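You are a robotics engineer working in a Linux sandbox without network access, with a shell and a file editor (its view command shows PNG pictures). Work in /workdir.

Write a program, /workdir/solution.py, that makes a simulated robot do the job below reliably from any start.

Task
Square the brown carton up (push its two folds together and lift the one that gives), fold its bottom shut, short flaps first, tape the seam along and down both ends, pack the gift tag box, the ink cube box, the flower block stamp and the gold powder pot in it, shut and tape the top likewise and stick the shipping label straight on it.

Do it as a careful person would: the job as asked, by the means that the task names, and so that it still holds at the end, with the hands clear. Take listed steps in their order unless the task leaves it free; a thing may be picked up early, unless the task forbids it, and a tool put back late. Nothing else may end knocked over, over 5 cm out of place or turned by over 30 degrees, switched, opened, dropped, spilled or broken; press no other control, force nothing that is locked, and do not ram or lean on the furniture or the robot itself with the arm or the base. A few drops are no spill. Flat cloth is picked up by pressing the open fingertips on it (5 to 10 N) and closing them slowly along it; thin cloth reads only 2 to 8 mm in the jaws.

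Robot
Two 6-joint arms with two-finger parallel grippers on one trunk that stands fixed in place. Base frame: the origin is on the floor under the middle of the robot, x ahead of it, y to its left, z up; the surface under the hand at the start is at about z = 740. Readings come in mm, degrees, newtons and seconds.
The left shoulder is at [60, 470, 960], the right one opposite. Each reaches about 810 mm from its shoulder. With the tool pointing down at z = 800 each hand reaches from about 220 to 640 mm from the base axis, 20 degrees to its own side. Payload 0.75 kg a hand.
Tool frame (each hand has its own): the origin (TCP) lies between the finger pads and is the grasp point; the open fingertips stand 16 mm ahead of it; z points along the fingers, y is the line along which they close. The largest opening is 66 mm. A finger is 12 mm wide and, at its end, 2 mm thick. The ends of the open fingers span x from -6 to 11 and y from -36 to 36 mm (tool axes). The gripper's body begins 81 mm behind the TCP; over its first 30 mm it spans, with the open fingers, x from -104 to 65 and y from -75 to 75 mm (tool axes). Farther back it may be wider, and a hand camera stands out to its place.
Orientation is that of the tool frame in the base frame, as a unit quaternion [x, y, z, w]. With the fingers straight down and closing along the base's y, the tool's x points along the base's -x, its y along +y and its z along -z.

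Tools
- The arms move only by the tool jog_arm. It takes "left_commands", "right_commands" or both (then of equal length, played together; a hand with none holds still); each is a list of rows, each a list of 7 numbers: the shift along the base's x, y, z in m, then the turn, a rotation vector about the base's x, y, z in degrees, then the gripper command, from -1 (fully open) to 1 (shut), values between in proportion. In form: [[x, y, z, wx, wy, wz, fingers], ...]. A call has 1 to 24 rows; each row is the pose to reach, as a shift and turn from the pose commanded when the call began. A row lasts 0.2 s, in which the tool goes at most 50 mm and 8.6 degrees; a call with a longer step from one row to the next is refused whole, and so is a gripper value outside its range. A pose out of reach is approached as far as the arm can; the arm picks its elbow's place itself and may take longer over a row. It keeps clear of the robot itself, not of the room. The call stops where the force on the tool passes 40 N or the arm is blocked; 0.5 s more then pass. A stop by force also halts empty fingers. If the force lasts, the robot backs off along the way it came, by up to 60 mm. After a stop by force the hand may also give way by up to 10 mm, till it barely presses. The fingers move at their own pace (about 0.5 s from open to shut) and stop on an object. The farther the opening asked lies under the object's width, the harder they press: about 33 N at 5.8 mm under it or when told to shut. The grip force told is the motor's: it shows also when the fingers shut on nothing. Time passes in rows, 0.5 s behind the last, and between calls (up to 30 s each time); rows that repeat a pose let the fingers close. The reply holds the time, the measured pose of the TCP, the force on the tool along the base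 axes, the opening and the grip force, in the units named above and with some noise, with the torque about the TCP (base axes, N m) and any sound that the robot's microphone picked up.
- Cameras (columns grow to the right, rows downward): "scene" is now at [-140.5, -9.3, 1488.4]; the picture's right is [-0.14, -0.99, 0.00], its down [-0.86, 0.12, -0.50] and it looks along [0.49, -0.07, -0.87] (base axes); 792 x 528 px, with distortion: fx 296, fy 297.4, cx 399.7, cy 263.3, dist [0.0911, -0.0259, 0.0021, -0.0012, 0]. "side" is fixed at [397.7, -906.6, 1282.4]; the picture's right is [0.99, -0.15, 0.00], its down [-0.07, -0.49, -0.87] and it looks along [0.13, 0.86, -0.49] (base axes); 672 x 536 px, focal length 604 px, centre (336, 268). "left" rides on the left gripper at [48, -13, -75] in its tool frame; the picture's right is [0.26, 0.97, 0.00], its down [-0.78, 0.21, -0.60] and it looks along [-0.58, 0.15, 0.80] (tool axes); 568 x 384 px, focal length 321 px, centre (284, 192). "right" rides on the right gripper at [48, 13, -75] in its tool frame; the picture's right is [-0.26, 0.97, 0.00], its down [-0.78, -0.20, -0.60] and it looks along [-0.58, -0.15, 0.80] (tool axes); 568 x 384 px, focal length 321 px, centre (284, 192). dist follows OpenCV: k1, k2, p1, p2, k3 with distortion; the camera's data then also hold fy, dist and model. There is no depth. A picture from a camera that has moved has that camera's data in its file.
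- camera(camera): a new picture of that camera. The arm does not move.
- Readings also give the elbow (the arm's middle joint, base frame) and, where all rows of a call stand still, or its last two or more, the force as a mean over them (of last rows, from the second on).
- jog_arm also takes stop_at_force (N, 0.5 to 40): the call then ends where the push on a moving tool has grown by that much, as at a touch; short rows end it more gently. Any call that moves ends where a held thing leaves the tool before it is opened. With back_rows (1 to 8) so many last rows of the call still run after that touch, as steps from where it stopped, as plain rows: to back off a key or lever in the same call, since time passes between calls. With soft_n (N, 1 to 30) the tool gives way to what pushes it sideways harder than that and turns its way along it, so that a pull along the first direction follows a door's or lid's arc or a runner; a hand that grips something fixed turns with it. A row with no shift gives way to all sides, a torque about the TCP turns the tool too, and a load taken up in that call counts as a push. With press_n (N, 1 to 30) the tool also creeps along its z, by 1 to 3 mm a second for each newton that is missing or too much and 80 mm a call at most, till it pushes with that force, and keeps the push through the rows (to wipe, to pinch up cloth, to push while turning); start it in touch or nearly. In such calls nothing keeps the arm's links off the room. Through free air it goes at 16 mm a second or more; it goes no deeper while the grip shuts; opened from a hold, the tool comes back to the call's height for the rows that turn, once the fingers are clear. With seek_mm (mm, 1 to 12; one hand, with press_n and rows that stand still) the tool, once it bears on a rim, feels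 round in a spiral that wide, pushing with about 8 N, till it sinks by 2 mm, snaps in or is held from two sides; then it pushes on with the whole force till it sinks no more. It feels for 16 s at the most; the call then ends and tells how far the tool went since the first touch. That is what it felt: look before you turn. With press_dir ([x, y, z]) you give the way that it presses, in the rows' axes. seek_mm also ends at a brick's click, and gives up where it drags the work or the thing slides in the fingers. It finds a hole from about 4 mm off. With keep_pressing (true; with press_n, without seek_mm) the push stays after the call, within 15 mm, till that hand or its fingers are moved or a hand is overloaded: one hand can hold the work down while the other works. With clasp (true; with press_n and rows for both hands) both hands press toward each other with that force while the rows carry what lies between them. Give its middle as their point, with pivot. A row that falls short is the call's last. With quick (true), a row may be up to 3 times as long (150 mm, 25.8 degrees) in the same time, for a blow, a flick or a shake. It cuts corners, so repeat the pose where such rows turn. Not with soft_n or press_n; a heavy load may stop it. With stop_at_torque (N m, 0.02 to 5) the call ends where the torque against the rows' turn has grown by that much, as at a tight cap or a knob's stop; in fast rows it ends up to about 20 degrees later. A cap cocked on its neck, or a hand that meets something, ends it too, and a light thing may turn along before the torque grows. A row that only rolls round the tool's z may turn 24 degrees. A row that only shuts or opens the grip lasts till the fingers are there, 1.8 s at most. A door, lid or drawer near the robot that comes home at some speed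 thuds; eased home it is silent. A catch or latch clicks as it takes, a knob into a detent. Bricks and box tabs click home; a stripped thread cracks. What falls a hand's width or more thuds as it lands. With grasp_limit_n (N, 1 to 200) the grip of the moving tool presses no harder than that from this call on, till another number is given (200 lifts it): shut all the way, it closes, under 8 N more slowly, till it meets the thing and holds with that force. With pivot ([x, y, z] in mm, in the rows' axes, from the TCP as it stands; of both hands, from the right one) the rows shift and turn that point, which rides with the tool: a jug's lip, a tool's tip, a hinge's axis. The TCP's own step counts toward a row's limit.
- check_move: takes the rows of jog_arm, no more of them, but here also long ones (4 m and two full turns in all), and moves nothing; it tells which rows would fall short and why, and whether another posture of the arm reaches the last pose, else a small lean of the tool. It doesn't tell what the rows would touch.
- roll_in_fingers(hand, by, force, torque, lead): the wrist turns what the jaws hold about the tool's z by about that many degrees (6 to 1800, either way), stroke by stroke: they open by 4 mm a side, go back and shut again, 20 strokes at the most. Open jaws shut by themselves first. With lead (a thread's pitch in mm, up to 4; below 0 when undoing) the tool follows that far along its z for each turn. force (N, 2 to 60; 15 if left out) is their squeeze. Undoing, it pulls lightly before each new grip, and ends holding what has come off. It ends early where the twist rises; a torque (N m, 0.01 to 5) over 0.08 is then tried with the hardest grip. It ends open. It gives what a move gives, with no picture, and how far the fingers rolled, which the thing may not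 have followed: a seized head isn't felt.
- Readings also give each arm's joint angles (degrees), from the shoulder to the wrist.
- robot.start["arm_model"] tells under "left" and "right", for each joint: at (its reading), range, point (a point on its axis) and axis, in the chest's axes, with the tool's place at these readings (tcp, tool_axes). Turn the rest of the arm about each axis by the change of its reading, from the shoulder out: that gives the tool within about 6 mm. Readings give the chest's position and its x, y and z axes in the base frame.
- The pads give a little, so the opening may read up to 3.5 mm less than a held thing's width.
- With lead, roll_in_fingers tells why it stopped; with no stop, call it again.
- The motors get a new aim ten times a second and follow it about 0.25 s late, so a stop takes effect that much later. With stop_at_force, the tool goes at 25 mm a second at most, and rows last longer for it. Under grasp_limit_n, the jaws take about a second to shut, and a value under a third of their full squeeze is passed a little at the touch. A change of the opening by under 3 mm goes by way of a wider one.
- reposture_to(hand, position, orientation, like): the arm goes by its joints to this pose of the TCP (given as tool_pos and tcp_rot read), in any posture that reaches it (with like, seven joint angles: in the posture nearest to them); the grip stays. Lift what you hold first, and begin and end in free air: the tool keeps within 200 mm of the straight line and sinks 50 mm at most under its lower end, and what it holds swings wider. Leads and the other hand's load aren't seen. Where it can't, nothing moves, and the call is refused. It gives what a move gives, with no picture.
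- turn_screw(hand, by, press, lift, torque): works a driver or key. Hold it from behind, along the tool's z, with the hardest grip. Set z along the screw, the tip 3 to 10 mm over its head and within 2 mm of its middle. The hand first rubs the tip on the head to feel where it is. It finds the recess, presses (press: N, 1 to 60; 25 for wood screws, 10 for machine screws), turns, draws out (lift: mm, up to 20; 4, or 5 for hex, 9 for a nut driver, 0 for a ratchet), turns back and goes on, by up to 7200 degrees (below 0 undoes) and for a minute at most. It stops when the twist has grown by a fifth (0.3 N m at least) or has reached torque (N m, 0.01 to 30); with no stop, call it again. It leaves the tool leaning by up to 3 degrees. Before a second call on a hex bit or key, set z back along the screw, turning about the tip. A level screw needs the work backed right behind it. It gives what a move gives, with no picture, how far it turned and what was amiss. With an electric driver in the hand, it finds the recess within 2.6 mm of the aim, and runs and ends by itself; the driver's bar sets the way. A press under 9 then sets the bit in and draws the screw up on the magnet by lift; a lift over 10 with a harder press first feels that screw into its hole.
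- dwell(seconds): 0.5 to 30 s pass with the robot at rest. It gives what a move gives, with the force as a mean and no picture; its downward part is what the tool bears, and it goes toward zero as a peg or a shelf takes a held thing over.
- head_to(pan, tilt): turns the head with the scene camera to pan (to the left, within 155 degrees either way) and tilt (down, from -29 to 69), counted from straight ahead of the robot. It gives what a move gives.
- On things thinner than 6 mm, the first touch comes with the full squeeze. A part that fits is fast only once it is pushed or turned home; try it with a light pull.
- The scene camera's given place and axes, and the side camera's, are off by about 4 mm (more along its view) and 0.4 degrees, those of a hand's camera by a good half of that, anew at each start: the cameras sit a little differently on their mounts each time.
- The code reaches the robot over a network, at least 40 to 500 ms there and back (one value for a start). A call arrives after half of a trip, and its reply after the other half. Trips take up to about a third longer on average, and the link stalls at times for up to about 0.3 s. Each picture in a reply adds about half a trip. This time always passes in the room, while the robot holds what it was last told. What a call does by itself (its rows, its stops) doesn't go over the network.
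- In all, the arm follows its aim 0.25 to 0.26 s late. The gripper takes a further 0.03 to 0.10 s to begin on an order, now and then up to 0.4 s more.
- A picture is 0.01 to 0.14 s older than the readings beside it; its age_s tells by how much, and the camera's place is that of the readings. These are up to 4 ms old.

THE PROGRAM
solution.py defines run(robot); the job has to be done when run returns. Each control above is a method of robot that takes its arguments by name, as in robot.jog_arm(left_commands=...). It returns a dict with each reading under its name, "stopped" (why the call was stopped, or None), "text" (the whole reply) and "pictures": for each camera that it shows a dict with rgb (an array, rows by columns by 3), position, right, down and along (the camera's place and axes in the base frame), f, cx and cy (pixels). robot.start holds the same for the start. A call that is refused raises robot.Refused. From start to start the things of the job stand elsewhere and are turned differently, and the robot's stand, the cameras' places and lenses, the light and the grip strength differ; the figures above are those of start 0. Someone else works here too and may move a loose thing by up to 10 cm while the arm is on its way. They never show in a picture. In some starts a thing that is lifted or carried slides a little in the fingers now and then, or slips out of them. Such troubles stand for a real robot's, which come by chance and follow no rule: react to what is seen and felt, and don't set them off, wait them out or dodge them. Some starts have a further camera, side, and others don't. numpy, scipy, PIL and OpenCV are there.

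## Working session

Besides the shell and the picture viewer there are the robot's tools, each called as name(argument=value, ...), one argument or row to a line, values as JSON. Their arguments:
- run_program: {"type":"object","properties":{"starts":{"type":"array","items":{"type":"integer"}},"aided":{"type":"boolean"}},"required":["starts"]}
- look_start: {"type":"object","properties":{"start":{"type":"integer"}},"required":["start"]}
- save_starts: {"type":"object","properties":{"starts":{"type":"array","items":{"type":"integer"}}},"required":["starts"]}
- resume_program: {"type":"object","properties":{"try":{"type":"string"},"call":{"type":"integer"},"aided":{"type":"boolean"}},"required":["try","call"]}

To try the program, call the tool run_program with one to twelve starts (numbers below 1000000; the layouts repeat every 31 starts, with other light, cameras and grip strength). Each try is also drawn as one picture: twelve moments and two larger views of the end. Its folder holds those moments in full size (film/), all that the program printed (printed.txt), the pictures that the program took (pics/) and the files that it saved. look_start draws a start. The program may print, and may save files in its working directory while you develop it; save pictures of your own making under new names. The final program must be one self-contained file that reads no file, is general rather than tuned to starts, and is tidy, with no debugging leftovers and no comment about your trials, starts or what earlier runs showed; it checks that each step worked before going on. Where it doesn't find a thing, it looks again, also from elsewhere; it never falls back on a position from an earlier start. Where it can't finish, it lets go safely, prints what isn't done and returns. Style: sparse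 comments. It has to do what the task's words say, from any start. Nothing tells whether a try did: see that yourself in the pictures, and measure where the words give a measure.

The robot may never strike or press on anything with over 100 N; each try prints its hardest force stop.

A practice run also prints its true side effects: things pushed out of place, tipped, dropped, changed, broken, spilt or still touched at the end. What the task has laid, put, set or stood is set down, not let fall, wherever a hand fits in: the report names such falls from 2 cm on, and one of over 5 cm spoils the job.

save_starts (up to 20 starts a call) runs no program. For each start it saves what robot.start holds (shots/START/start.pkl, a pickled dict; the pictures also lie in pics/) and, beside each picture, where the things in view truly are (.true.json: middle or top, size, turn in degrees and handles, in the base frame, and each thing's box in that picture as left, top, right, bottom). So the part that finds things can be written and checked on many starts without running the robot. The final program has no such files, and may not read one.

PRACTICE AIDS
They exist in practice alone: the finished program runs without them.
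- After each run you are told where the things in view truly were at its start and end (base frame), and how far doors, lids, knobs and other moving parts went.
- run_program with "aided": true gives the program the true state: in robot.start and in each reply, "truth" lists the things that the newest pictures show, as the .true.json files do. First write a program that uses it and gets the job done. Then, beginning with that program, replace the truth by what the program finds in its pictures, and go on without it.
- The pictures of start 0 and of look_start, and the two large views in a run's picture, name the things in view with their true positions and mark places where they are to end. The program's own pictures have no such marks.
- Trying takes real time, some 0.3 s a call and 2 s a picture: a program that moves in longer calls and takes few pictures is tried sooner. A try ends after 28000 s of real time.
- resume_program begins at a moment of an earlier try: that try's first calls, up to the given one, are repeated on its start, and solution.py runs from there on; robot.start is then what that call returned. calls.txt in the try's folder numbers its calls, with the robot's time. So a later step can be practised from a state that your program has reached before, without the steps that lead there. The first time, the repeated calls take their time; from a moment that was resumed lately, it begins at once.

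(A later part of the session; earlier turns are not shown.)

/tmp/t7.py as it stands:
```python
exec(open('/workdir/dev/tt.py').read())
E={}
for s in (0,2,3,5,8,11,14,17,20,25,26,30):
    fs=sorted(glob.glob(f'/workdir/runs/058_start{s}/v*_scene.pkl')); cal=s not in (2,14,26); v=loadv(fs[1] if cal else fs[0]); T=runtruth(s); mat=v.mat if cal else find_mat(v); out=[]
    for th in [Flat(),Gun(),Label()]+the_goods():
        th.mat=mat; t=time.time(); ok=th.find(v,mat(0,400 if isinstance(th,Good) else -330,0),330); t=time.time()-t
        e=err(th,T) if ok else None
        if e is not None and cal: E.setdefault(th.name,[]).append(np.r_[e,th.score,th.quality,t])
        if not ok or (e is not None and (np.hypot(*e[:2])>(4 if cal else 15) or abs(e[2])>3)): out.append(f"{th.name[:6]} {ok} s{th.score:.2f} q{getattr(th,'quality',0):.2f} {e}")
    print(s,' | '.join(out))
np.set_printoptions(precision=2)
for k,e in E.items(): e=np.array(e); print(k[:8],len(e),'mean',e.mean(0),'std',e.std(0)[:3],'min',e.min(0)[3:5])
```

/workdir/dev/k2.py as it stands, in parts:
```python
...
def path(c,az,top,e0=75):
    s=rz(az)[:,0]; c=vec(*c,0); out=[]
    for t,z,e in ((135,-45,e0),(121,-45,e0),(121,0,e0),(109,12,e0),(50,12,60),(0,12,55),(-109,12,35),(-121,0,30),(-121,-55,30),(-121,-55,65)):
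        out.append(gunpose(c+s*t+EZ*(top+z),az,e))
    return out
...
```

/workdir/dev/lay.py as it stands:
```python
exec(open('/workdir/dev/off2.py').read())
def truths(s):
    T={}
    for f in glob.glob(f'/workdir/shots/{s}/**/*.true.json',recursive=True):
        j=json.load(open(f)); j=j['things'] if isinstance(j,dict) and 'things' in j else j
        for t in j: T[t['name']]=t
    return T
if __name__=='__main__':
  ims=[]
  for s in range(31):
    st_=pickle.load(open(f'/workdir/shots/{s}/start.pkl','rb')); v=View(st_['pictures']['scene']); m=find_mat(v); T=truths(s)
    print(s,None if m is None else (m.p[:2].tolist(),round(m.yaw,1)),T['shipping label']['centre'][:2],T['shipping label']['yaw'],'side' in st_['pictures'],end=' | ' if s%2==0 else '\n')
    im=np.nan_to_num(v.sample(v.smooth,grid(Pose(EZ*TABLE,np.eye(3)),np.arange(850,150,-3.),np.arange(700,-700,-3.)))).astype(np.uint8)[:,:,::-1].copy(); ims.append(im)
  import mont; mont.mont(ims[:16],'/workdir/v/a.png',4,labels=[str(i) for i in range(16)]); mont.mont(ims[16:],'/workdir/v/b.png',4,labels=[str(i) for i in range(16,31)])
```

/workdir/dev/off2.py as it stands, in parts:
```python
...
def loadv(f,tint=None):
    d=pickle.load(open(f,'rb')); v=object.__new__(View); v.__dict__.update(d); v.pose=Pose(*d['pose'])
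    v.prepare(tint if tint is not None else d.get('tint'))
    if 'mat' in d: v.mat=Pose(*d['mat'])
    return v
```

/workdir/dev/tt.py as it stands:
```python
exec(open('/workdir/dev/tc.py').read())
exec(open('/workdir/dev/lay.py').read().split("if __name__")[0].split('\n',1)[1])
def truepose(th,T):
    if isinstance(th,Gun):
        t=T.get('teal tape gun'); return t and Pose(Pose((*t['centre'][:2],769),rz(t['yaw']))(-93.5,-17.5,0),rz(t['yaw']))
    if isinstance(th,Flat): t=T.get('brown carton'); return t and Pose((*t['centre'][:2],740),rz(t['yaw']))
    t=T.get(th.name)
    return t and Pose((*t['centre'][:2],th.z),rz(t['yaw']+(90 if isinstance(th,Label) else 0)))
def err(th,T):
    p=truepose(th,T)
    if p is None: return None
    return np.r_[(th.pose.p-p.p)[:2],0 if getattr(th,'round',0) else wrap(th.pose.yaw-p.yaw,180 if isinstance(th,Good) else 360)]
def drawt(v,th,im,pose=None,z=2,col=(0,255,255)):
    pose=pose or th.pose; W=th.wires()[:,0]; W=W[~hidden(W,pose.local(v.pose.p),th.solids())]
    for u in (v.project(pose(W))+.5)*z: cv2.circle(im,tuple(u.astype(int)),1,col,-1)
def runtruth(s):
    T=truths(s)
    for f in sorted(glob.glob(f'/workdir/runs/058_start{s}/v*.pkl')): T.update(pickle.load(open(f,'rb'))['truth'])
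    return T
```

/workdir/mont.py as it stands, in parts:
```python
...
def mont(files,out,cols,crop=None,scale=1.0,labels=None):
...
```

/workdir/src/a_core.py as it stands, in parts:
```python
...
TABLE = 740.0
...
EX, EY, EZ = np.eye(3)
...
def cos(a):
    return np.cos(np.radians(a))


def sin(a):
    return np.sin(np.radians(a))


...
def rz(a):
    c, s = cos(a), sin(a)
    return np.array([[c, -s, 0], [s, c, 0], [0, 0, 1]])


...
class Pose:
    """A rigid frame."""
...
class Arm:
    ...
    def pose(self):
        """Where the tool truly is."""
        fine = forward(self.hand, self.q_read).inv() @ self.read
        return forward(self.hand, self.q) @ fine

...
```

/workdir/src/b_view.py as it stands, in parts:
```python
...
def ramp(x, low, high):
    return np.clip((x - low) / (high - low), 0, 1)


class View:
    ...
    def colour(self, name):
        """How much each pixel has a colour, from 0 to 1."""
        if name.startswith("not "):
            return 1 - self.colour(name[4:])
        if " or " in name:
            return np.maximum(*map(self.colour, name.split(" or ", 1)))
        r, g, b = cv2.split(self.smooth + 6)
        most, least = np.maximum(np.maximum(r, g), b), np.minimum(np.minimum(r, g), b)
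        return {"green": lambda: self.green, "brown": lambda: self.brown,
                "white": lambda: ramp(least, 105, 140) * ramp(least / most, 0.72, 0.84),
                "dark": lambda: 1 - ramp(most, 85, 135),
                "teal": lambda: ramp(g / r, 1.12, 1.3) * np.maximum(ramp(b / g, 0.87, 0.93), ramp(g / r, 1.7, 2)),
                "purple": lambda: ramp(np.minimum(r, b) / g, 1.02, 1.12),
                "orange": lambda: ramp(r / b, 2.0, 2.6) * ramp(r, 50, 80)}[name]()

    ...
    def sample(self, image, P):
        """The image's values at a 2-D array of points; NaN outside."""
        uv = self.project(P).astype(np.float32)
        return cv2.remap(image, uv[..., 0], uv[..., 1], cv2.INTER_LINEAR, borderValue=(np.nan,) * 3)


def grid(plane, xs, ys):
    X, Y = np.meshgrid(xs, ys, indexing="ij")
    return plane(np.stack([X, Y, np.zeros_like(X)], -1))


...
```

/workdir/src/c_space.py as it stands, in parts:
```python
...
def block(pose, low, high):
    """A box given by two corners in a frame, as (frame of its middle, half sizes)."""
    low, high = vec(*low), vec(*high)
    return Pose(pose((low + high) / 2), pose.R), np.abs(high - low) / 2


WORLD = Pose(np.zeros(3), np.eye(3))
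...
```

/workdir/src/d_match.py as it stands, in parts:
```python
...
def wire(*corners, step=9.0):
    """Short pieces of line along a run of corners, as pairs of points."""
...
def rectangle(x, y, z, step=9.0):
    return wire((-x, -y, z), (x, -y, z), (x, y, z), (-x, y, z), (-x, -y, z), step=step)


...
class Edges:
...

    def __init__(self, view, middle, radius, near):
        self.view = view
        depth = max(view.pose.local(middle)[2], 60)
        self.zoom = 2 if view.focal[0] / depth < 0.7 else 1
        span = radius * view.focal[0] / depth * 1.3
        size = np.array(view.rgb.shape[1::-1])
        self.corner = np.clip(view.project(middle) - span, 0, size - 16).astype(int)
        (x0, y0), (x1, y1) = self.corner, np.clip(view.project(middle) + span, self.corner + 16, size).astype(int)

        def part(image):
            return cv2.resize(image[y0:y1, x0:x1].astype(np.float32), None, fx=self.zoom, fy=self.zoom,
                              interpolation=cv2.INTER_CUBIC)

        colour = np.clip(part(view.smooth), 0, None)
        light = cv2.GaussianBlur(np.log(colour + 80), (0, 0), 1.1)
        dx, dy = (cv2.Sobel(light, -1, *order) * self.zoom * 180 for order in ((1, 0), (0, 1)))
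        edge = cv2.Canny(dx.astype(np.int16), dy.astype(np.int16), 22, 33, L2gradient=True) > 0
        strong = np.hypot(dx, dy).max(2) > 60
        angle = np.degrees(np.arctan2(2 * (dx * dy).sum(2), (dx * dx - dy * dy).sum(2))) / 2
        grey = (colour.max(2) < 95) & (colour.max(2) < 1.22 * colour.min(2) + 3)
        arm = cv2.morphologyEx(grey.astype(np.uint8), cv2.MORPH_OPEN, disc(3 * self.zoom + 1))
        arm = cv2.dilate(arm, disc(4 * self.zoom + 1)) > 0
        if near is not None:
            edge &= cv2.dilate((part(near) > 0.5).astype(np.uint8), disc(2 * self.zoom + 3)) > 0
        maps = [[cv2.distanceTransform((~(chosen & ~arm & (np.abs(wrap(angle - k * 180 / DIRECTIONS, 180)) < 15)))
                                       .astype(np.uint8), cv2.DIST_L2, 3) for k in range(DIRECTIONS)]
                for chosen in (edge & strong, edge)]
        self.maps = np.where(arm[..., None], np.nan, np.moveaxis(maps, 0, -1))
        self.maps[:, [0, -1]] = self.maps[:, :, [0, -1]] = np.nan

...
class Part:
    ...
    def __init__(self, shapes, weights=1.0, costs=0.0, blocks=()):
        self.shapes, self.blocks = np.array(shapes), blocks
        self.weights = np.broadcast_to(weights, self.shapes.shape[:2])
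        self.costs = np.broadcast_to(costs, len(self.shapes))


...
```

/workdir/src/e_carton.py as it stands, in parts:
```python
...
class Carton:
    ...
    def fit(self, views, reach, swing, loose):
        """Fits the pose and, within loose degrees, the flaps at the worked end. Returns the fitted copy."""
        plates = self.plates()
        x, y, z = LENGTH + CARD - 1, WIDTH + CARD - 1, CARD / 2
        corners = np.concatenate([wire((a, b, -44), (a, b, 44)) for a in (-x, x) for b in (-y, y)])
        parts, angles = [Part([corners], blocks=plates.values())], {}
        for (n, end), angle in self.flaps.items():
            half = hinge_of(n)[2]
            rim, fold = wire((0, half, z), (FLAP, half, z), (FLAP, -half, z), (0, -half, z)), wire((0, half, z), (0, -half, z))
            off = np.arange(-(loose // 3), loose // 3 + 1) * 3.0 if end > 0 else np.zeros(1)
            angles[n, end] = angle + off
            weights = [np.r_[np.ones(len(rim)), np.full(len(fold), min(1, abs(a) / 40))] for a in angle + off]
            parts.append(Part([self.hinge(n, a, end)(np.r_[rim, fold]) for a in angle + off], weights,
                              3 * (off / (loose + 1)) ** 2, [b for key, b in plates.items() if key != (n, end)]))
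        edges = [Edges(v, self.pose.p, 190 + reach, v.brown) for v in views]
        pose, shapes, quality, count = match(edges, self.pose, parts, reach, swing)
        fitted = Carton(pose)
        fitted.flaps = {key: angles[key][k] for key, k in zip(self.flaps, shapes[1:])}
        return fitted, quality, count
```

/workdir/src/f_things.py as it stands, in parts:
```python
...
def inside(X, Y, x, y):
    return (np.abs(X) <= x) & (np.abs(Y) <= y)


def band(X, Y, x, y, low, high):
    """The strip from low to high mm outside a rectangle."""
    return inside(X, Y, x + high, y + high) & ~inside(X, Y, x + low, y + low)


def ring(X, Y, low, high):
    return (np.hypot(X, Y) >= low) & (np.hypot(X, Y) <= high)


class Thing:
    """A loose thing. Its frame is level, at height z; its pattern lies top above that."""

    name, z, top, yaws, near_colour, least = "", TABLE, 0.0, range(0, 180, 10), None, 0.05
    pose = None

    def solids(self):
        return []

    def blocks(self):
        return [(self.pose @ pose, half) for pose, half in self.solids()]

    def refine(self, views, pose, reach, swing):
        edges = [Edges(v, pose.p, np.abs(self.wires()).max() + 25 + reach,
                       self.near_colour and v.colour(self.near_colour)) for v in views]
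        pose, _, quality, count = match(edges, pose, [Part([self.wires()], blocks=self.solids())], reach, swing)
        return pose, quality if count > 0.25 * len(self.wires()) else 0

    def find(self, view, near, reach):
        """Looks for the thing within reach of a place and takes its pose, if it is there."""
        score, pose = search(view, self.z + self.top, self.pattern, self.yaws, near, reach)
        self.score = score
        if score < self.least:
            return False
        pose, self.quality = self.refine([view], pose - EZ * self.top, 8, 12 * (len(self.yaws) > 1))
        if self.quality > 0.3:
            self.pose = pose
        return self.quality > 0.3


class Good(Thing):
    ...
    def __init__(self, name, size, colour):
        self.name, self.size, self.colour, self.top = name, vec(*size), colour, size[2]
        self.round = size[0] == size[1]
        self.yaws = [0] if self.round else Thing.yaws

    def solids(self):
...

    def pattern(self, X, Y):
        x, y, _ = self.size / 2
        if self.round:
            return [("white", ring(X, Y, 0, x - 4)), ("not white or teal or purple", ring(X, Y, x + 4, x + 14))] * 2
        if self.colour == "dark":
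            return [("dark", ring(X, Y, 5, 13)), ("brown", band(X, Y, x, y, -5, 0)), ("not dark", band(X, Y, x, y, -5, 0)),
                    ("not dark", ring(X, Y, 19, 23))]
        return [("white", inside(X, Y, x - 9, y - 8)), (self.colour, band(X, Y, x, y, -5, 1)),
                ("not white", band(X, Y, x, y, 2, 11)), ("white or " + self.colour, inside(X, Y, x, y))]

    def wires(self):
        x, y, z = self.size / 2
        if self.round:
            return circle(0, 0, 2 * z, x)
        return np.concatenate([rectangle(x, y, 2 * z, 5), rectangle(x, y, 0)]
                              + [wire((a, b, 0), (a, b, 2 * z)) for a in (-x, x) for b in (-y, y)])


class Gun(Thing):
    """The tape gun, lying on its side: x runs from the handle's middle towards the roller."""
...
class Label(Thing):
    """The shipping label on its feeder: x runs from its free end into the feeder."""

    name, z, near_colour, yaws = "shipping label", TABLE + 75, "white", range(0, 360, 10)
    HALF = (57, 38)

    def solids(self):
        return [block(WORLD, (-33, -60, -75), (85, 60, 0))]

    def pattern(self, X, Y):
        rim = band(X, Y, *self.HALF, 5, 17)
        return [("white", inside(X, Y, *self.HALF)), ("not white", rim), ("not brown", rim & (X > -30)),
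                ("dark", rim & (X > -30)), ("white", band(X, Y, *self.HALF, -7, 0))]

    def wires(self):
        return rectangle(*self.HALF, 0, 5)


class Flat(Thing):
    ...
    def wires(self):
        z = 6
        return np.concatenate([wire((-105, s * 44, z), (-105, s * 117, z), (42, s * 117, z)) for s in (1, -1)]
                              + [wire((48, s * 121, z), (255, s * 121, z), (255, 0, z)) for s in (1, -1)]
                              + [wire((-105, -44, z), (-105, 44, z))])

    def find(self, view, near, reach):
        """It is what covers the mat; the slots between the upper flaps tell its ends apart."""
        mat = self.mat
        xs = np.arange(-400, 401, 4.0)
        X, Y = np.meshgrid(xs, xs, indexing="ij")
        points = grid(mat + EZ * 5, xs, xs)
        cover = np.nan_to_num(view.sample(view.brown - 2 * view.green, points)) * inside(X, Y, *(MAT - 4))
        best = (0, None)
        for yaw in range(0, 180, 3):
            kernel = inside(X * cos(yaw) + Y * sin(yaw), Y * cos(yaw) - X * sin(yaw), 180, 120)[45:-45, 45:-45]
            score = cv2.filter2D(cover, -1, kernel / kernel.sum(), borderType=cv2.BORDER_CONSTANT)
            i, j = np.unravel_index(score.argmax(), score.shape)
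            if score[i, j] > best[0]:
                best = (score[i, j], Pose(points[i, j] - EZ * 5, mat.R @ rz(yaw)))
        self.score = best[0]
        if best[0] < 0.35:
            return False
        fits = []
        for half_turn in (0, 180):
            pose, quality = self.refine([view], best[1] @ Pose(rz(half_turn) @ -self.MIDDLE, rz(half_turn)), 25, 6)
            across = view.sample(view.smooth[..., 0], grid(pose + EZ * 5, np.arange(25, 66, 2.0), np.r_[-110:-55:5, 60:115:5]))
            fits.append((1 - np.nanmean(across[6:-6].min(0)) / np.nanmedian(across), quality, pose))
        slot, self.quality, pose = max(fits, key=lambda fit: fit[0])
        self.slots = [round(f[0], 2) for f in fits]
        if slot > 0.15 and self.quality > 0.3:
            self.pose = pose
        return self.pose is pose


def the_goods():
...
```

View /workdir/v/a.png

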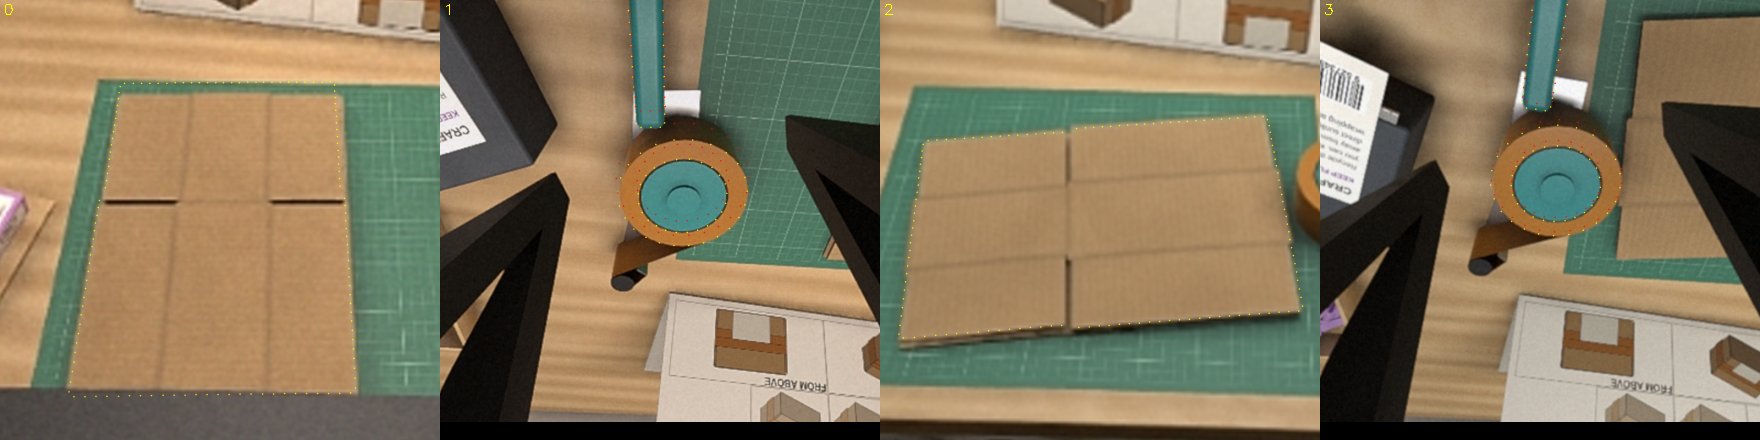

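```bash
cd /workdir && python3 - <<'EOF'
s=open('/workdir/src/f_things.py').read()
s=s.replace('''        z = 6
        return np.concatenate([wire((-105, s * 44, z), (-105, s * 117, z), (42, s * 117, z)) for s in (1, -1)]
                              + [wire((48, s * 121, z), (255, s * 121, z), (255, 0, z)) for s in (1, -1)]
                              + [wire((-105, -44, z), (-105, 44, z))])
''','''        half = [(-105, 0), (-105, 117), (42, 117), (42, 44), (48, 44), (48, 121), (255, 121), (255, 0)]
        return np.concatenate([wire(*[(x, s * y, 8) for x, y in half]) for s in (1, -1)])
''').replace("rz(half_turn)), 25, 6)","rz(half_turn)), 10, 4)")
s=s.replace('''            return [("dark", ring(X, Y, 5, 13)), ("brown", band(X, Y, x, y, -5, 0)), ("not dark", band(X, Y, x, y, -5, 0)),
                    ("not dark", ring(X, Y, 19, 23))]
''','''            face = inside(X, Y, x - 2, y - 1) & ring(X, Y, 18, 99)
            return [("dark", ring(X, Y, 5, 13)), ("brown", face)] + [
                ("not dark", face & (X * cos(a) + Y * sin(a) > 12)) for a in range(0, 360, 90)]
''')
s=s.replace('''        return np.concatenate([rectangle(x, y, 2 * z, 5), rectangle(x, y, 0)]''','''        return np.concatenate([rectangle(x, y, 2 * z, 5), rectangle(x, y, 0, 14)]''')
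s=s.replace("    name, z, near_colour, yaws = \"shipping label\", TABLE + 75, \"white\", range(0, 360, 10)\n    HALF = (57, 38)\n\n    def solids(self):\n        return [block(WORLD, (-33, -60, -75), (85, 60, 0))]","    name, z, near_colour, yaws = \"shipping label\", TABLE + 75, \"white\", range(0, 360, 10)\n    HALF = (57, 38)\n\n    def solids(self):\n        return [block(WORLD, (-33, -60, -75), (85, 60, 0))]")
open('/workdir/src/f_things.py','w').write(s)
s=open('/workdir/src/d_match.py').read()
s=s.replace("def __init__(self, view, middle, radius, near):","def __init__(self, view, middle, radius, near, arms=True):")
open('/workdir/src/d_match.py','w').write(s)
EOF
cat > /tmp/t9.py <<'EOF'
exec(open('/workdir/dev/tt.py').read())
ims=[]
for s in (0,2,3,5,8,11,14,17,20,25,26,30):
    fs=sorted(glob.glob(f'/workdir/runs/058_start{s}/v*_scene.pkl')); v=loadv(fs[-1] if s in (2,5,17,20) else fs[0] if s in (14,26) else fs[1]); T=runtruth(s); th=the_goods()[2]; p=truepose(th,T)
    ims.append(np.clip(np.nan_to_num(v.sample(v.smooth,grid(Pose(p.p+EZ*27,np.eye(3)),np.arange(70,-70,-.7),np.arange(70,-70,-.7)))),0,255).astype(np.uint8)[:,:,::-1].copy())
mont.mont(ims,'/workdir/v/a.png',6)
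EOF
python3 /tmp/t9.py; python3 /tmp/t7.py | grep -E "flower|carton|shippi"
```

```text
0 carton True s0.99 q0.68 [6.  1.4 0.8] | tape g True s0.89 q0.79 [10.4  0.5  1.3] | shippi False s0.69 q0.00 None | flower True s0.40 q0.41 [-120.4  -99.   -88.8]
2 flower False s0.46 q0.13 None
3 carton True s0.93 q0.58 [6.9 2.7 1.4] | tape g True s0.82 q0.83 [13.4 -0.3  0.9] | shippi True s0.81 q0.84 [ 9.2 -2.3  0.4] | ink cu True s0.62 q0.76 [ 5.6 -0.9  0. ] | gift t True s0.63 q0.82 [7.  0.6 0.3] | flower False s0.47 q0.29 None | gold p True s0.99 q0.92 [ 4.5 -0.4  0. ]
5 tape g True s0.77 q0.84 [4.1 1.4 0.7] | flower True s0.52 q0.59 [-5.  -0.3 -1.7] | gold p True s0.99 q0.93 [-4.  -0.3  0. ]
8 tape g True s0.75 q0.87 [ 4.4 -0.1 -0. ] | flower False s0.41 q0.24 None
11 carton True s0.96 q0.64 [ 5.   0.4 -0.1] | tape g True s0.88 q0.83 [ 6.5  0.3 -0.2] | gift t True s0.64 q0.58 [ 3.5  3.1 -1.4] | flower False s0.55 q0.27 None
14 flower False s0.42 q0.17 None
17 tape g True s0.88 q0.83 [4.  0.9 1.5] | ink cu True s0.57 q0.68 [-4.6  2.   1.1] | gift t True s0.69 q0.63 [-2.6  3.1  0.3] | flower False s0.44 q0.16 None | gold p True s0.99 q0.80 [-4.7 -0.5  0. ]
20 tape g True s0.93 q0.85 [ 6.  -1.5  0.3] | flower True s0.56 q0.38 [41.  -2.1 -2.1]
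25 carton True s0.95 q0.75 [ 6.3 -2.  -0.8] | tape g True s0.91 q0.86 [ 5.9 -3.5  0.2] | ink cu True s0.56 q0.81 [ 5.4 -3.5 -0.5] | gift t True s0.68 q0.78 [ 4.9 -3.5 -0.6] | flower True s0.48 q0.39 [46.4 -1.  -3. ] | gold p True s0.94 q0.74 [ 5.3 -5.   0. ]
26 flower False s0.49 q0.26 None
30 carton True s0.91 q0.58 [4.5 0.1 0.6] | tape g True s0.73 q0.86 [ 5.  -1.8  0.5]
carton 9 mean [3.61 0.51 0.34 0.96 0.67 0.58] std [2.63 1.49 0.61] min [0.91 0.58]
flower b 5 mean [ -7.66 -21.13 -19.18   0.49   0.49   0.44] std [60.08 38.95 34.8 ] min [0.4  0.38]
shipping 8 mean [-0.31 -1.17  0.24  0.71  0.78  1.06] std [3.94 1.37 0.82] min [0.62 0.64]
```

View /workdir/v/a.png

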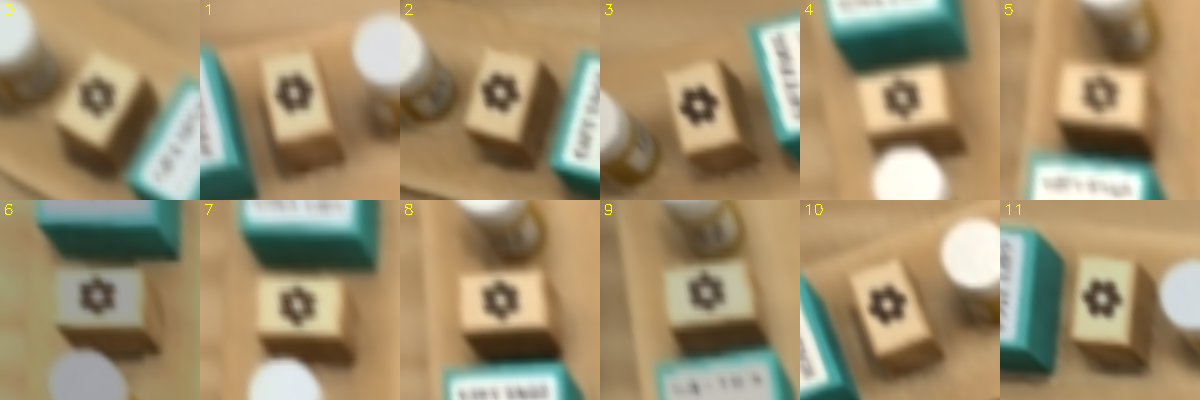

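```bash
cd /workdir && python3 - <<'EOF'
s=open('/workdir/src/f_things.py').read()
s=s.replace('''            face = inside(X, Y, x - 2, y - 1) & ring(X, Y, 18, 99)
            return [("dark", ring(X, Y, 5, 13)), ("brown", face)] + [
                ("not dark", face & (X * cos(a) + Y * sin(a) > 12)) for a in range(0, 360, 90)]
''','''            return [("not light", ring(X, Y, 4, 12))] * 2 + [("brown or white", inside(X, Y, x, y))] + [
                ("light", ring(X - 19 * cos(a), Y - 19 * sin(a), 0, 3.5)) for a in range(0, 360, 45)]
''')
s=s.replace('''        pose, self.quality = self.refine([view], pose - EZ * self.top, 8, 12 * (len(self.yaws) > 1))''','''        pose, self.quality = self.refine([view], pose - EZ * self.top, 8, self.swing)''')
s=s.replace('''    name, z, top, yaws, near_colour, least = "", TABLE, 0.0, range(0, 180, 10), None, 0.05
''','''    name, z, top, yaws, swing, near_colour, least = "", TABLE, 0.0, range(0, 180, 10), 12, None, 0.05
''')
s=s.replace('''        self.yaws = [0] if self.round else Thing.yaws
''','''        if self.round or colour == "dark":
            self.yaws, self.swing = [0], 0 if self.round else 90
''')
s=s.replace("self.near_colour and v.colour(self.near_colour)) for v in views]","self.near_colour) for v in views]")
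open('/workdir/src/f_things.py','w').write(s)
s=open('/workdir/src/d_match.py').read()
s=s.replace("near, arms=True):","near):")
s=s.replace('''        if near is not None:
            edge &= cv2.dilate((part(near) > 0.5)''','''        arm &= near != "white"
        if near is not None:
            edge &= cv2.dilate((part(view.colour(near)) > 0.5)''')
open('/workdir/src/d_match.py','w').write(s)
s=open('/workdir/src/e_carton.py').read()
s=s.replace("190 + reach, v.brown)",'190 + reach, "brown")')
open('/workdir/src/e_carton.py','w').write(s)
s=open('/workdir/src/b_view.py').read()
s=s.replace('''"dark": lambda: 1 - ramp(most, 85, 135),''','''"dark": lambda: 1 - ramp(most, 85, 135), "light": lambda: ramp(most, 115, 160),''')
open('/workdir/src/b_view.py','w').write(s)
EOF
python3 /tmp/t7.py | grep -E "False|mean|flower" | cut -c1-250
cat > /tmp/t10.py <<'EOF'
exec(open('/workdir/dev/tt.py').read())
for s in (0,3,8,11,25,30):
    T=runtruth(s); sc=loadv(sorted(glob.glob(f'/workdir/runs/058_start{s}/v*_scene.pkl'))[1]); R=sorted(glob.glob(f'/workdir/runs/058_start{s}/v*_right.pkl')); L=sorted(glob.glob(f'/workdir/runs/058_start{s}/v*_left.pkl')); out=[]
    for th,f in [(Gun(),R[-2]),(Label(),R[-1])]+[(g,L[-1]) for g in the_goods()]:
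        v=loadv(f,loadv(R[2] if 'right' in f else L[2]).tint); th.find(sc,truepose(th,T).p,100); p0=th.pose
        if p0 is None: out.append('none'); continue
        th.pose,q=th.refine([v],p0,12,6); out.append(f"{th.name[:4]} {err(th,T).round()} d{(th.pose.p-p0.p)[:2].round()} {q:.1f}".replace('.]',']').replace('. ',' '))
    print(s,' | '.join(out))
EOF
python3 /tmp/t10.py
```

```text
3 carton True s0.93 q0.58 [6.9 2.7 1.4] | tape g True s0.82 q0.83 [13.4 -0.3  0.9] | shippi True s0.81 q0.87 [ 9.8 -2.3 -1. ] | ink cu True s0.62 q0.76 [ 5.6 -0.9  0. ] | gift t True s0.63 q0.82 [7.  0.6 0.3] | flower True s0.59 q0.66 [ 4.9 -1.3 -0.2
5 tape g True s0.77 q0.84 [4.1 1.4 0.7] | flower True s0.61 q0.59 [-5.5 -0.7 -0.9] | gold p True s0.99 q0.93 [-4.  -0.3  0. ]
17 tape g True s0.88 q0.83 [4.  0.9 1.5] | ink cu True s0.57 q0.68 [-4.6  2.   1.1] | gift t True s0.69 q0.63 [-2.6  3.1  0.3] | flower True s0.40 q0.59 [-3.1  1.   4.7] | gold p True s0.99 q0.80 [-4.7 -0.5  0. ]
25 carton True s0.95 q0.75 [ 6.3 -2.  -0.8] | tape g True s0.91 q0.86 [ 5.9 -3.5  0.2] | ink cu True s0.56 q0.81 [ 5.4 -3.5 -0.5] | gift t True s0.68 q0.78 [ 4.9 -3.5 -0.6] | flower True s0.43 q0.59 [ 4.4 -5.  -0.3] | gold p True s0.94 q0.74 [ 5.3 -5
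carton 9 mean [3.61 0.51 0.34 0.96 0.67 0.6 ] std [2.63 1.49 0.61] min [0.91 0.58]
tape gun 9 mean [ 6.64 -0.44  0.58  0.84  0.84  0.61] std [3.02 1.46 0.55] min [0.73 0.79]
shipping 9 mean [ 1.02 -1.6  -0.33  0.71  0.82  1.08] std [3.82 1.57 0.6 ] min [0.62 0.75]
ink cube 9 mean [ 1.06 -0.45  0.23  0.66  0.74  0.39] std [3.18 1.61 0.6 ] min [0.54 0.59]
gift tag 9 mean [ 1.9   0.5  -0.14  0.66  0.7   0.38] std [3.16 2.03 1.16] min [0.58 0.58]
flower b 9 mean [ 0.75 -1.17  0.27  0.44  0.62  0.07] std [3.29 1.99 1.9 ] min [0.13 0.56]
gold pow 9 mean [ 0.72 -1.39  0.    0.97  0.85  0.05] std [3.16 1.67 0.  ] min [0.94 0.74]
0 tape [12  1  2] d[2 1] 0.9 | ship [7 2 0] d[0 2] 0.9 | ink  [4 1 0] d[1 1] 0.8 | gift [4 1 1] d[ 2 -1] 0.9 | flow [ 2  0 -1] d[ 1 -2] 0.7 | gold [4 1 0] d[ 2 -1] 0.8
3 tape [14  1  1] d[0 1] 0.9 | ship [10 -2  0] d[1 0] 0.9 | ink  [9 2 4] d[3 2] 0.6 | gift [ 7 -1  0] d[ 1 -1] 1.0 | flow [ 7 -2  2] d[ 3 -1] 0.7 | gold [ 6 -2  0] d[ 2 -2] 0.7
8 tape [ 6 -1  1] d[ 2 -1] 0.9 | ship [-1 -1 -0] d[-1  1] 0.9 | ink  [ 1 -1  0] d[ 0 -1] 0.9 | gift [ 2 -2  0] d[-1 -2] 0.9 | flow [ 2 -2 -1] d[0 1] 0.7 | gold [ 2 -1  0] d[1 2] 0.9
11 tape [ 7 -1  1] d[ 0 -1] 0.9 | ship [ 0  0 -1] d[0 1] 0.9 | ink  [ 5 -0  0] d[ 2 -1] 0.9 | gift [3 0 0] d[ 0 -3] 0.9 | flow [4 2 2] d[0 3] 0.7 | gold [ 2 -1  0] d[0 1] 0.9
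25 tape [ 8 -2  0] d[2 1] 0.9 | ship [ 2 -1 -1] d[2 2] 0.9 | ink  [ 5 -4 -0] d[0 0] 0.9 | gift [ 5 -4 -1] d[ 0 -2] 0.9 | flow [ 4 -4  2] d[-2  2] 0.6 | gold [ 4 -5  0] d[-1  0] 0.9
30 tape [ 6 -1  1] d[0 1] 0.9 | ship [-1 -1  1] d[1 2] 0.9 | ink  [ 2 -1 -1] d[1 0] 0.7 | gift [ 2 -2 -1] d[ 0 -1] 0.9 | flow [ 1 -1  2] d[1 2] 0.7 | gold [ 2 -2  0] d[1 0] 0.7
```

```bash
cd /workdir && python3 - <<'EOF'
import cv2,glob,numpy as np,sys
sys.path.append('.'); import mont
a=cv2.imread('start0/pics/000_side.png'); b=cv2.imread('runs/058_start2/v019_left.jpg')[::-1,::-1]; c=cv2.imread('runs/058_start3/v003_scene.jpg')[105:240,330:505]
d=cv2.imread(sorted(glob.glob('runs/058_start25/v*_right.jpg'))[-2])[::-1,::-1][:130,:330]
mont.mont([cv2.resize(c,None,fx=4,fy=4,interpolation=2),cv2.resize(d,None,fx=2.2,fy=2.2,interpolation=2)],'v/a.png',2)
EOF
```

```text
(no output)
```

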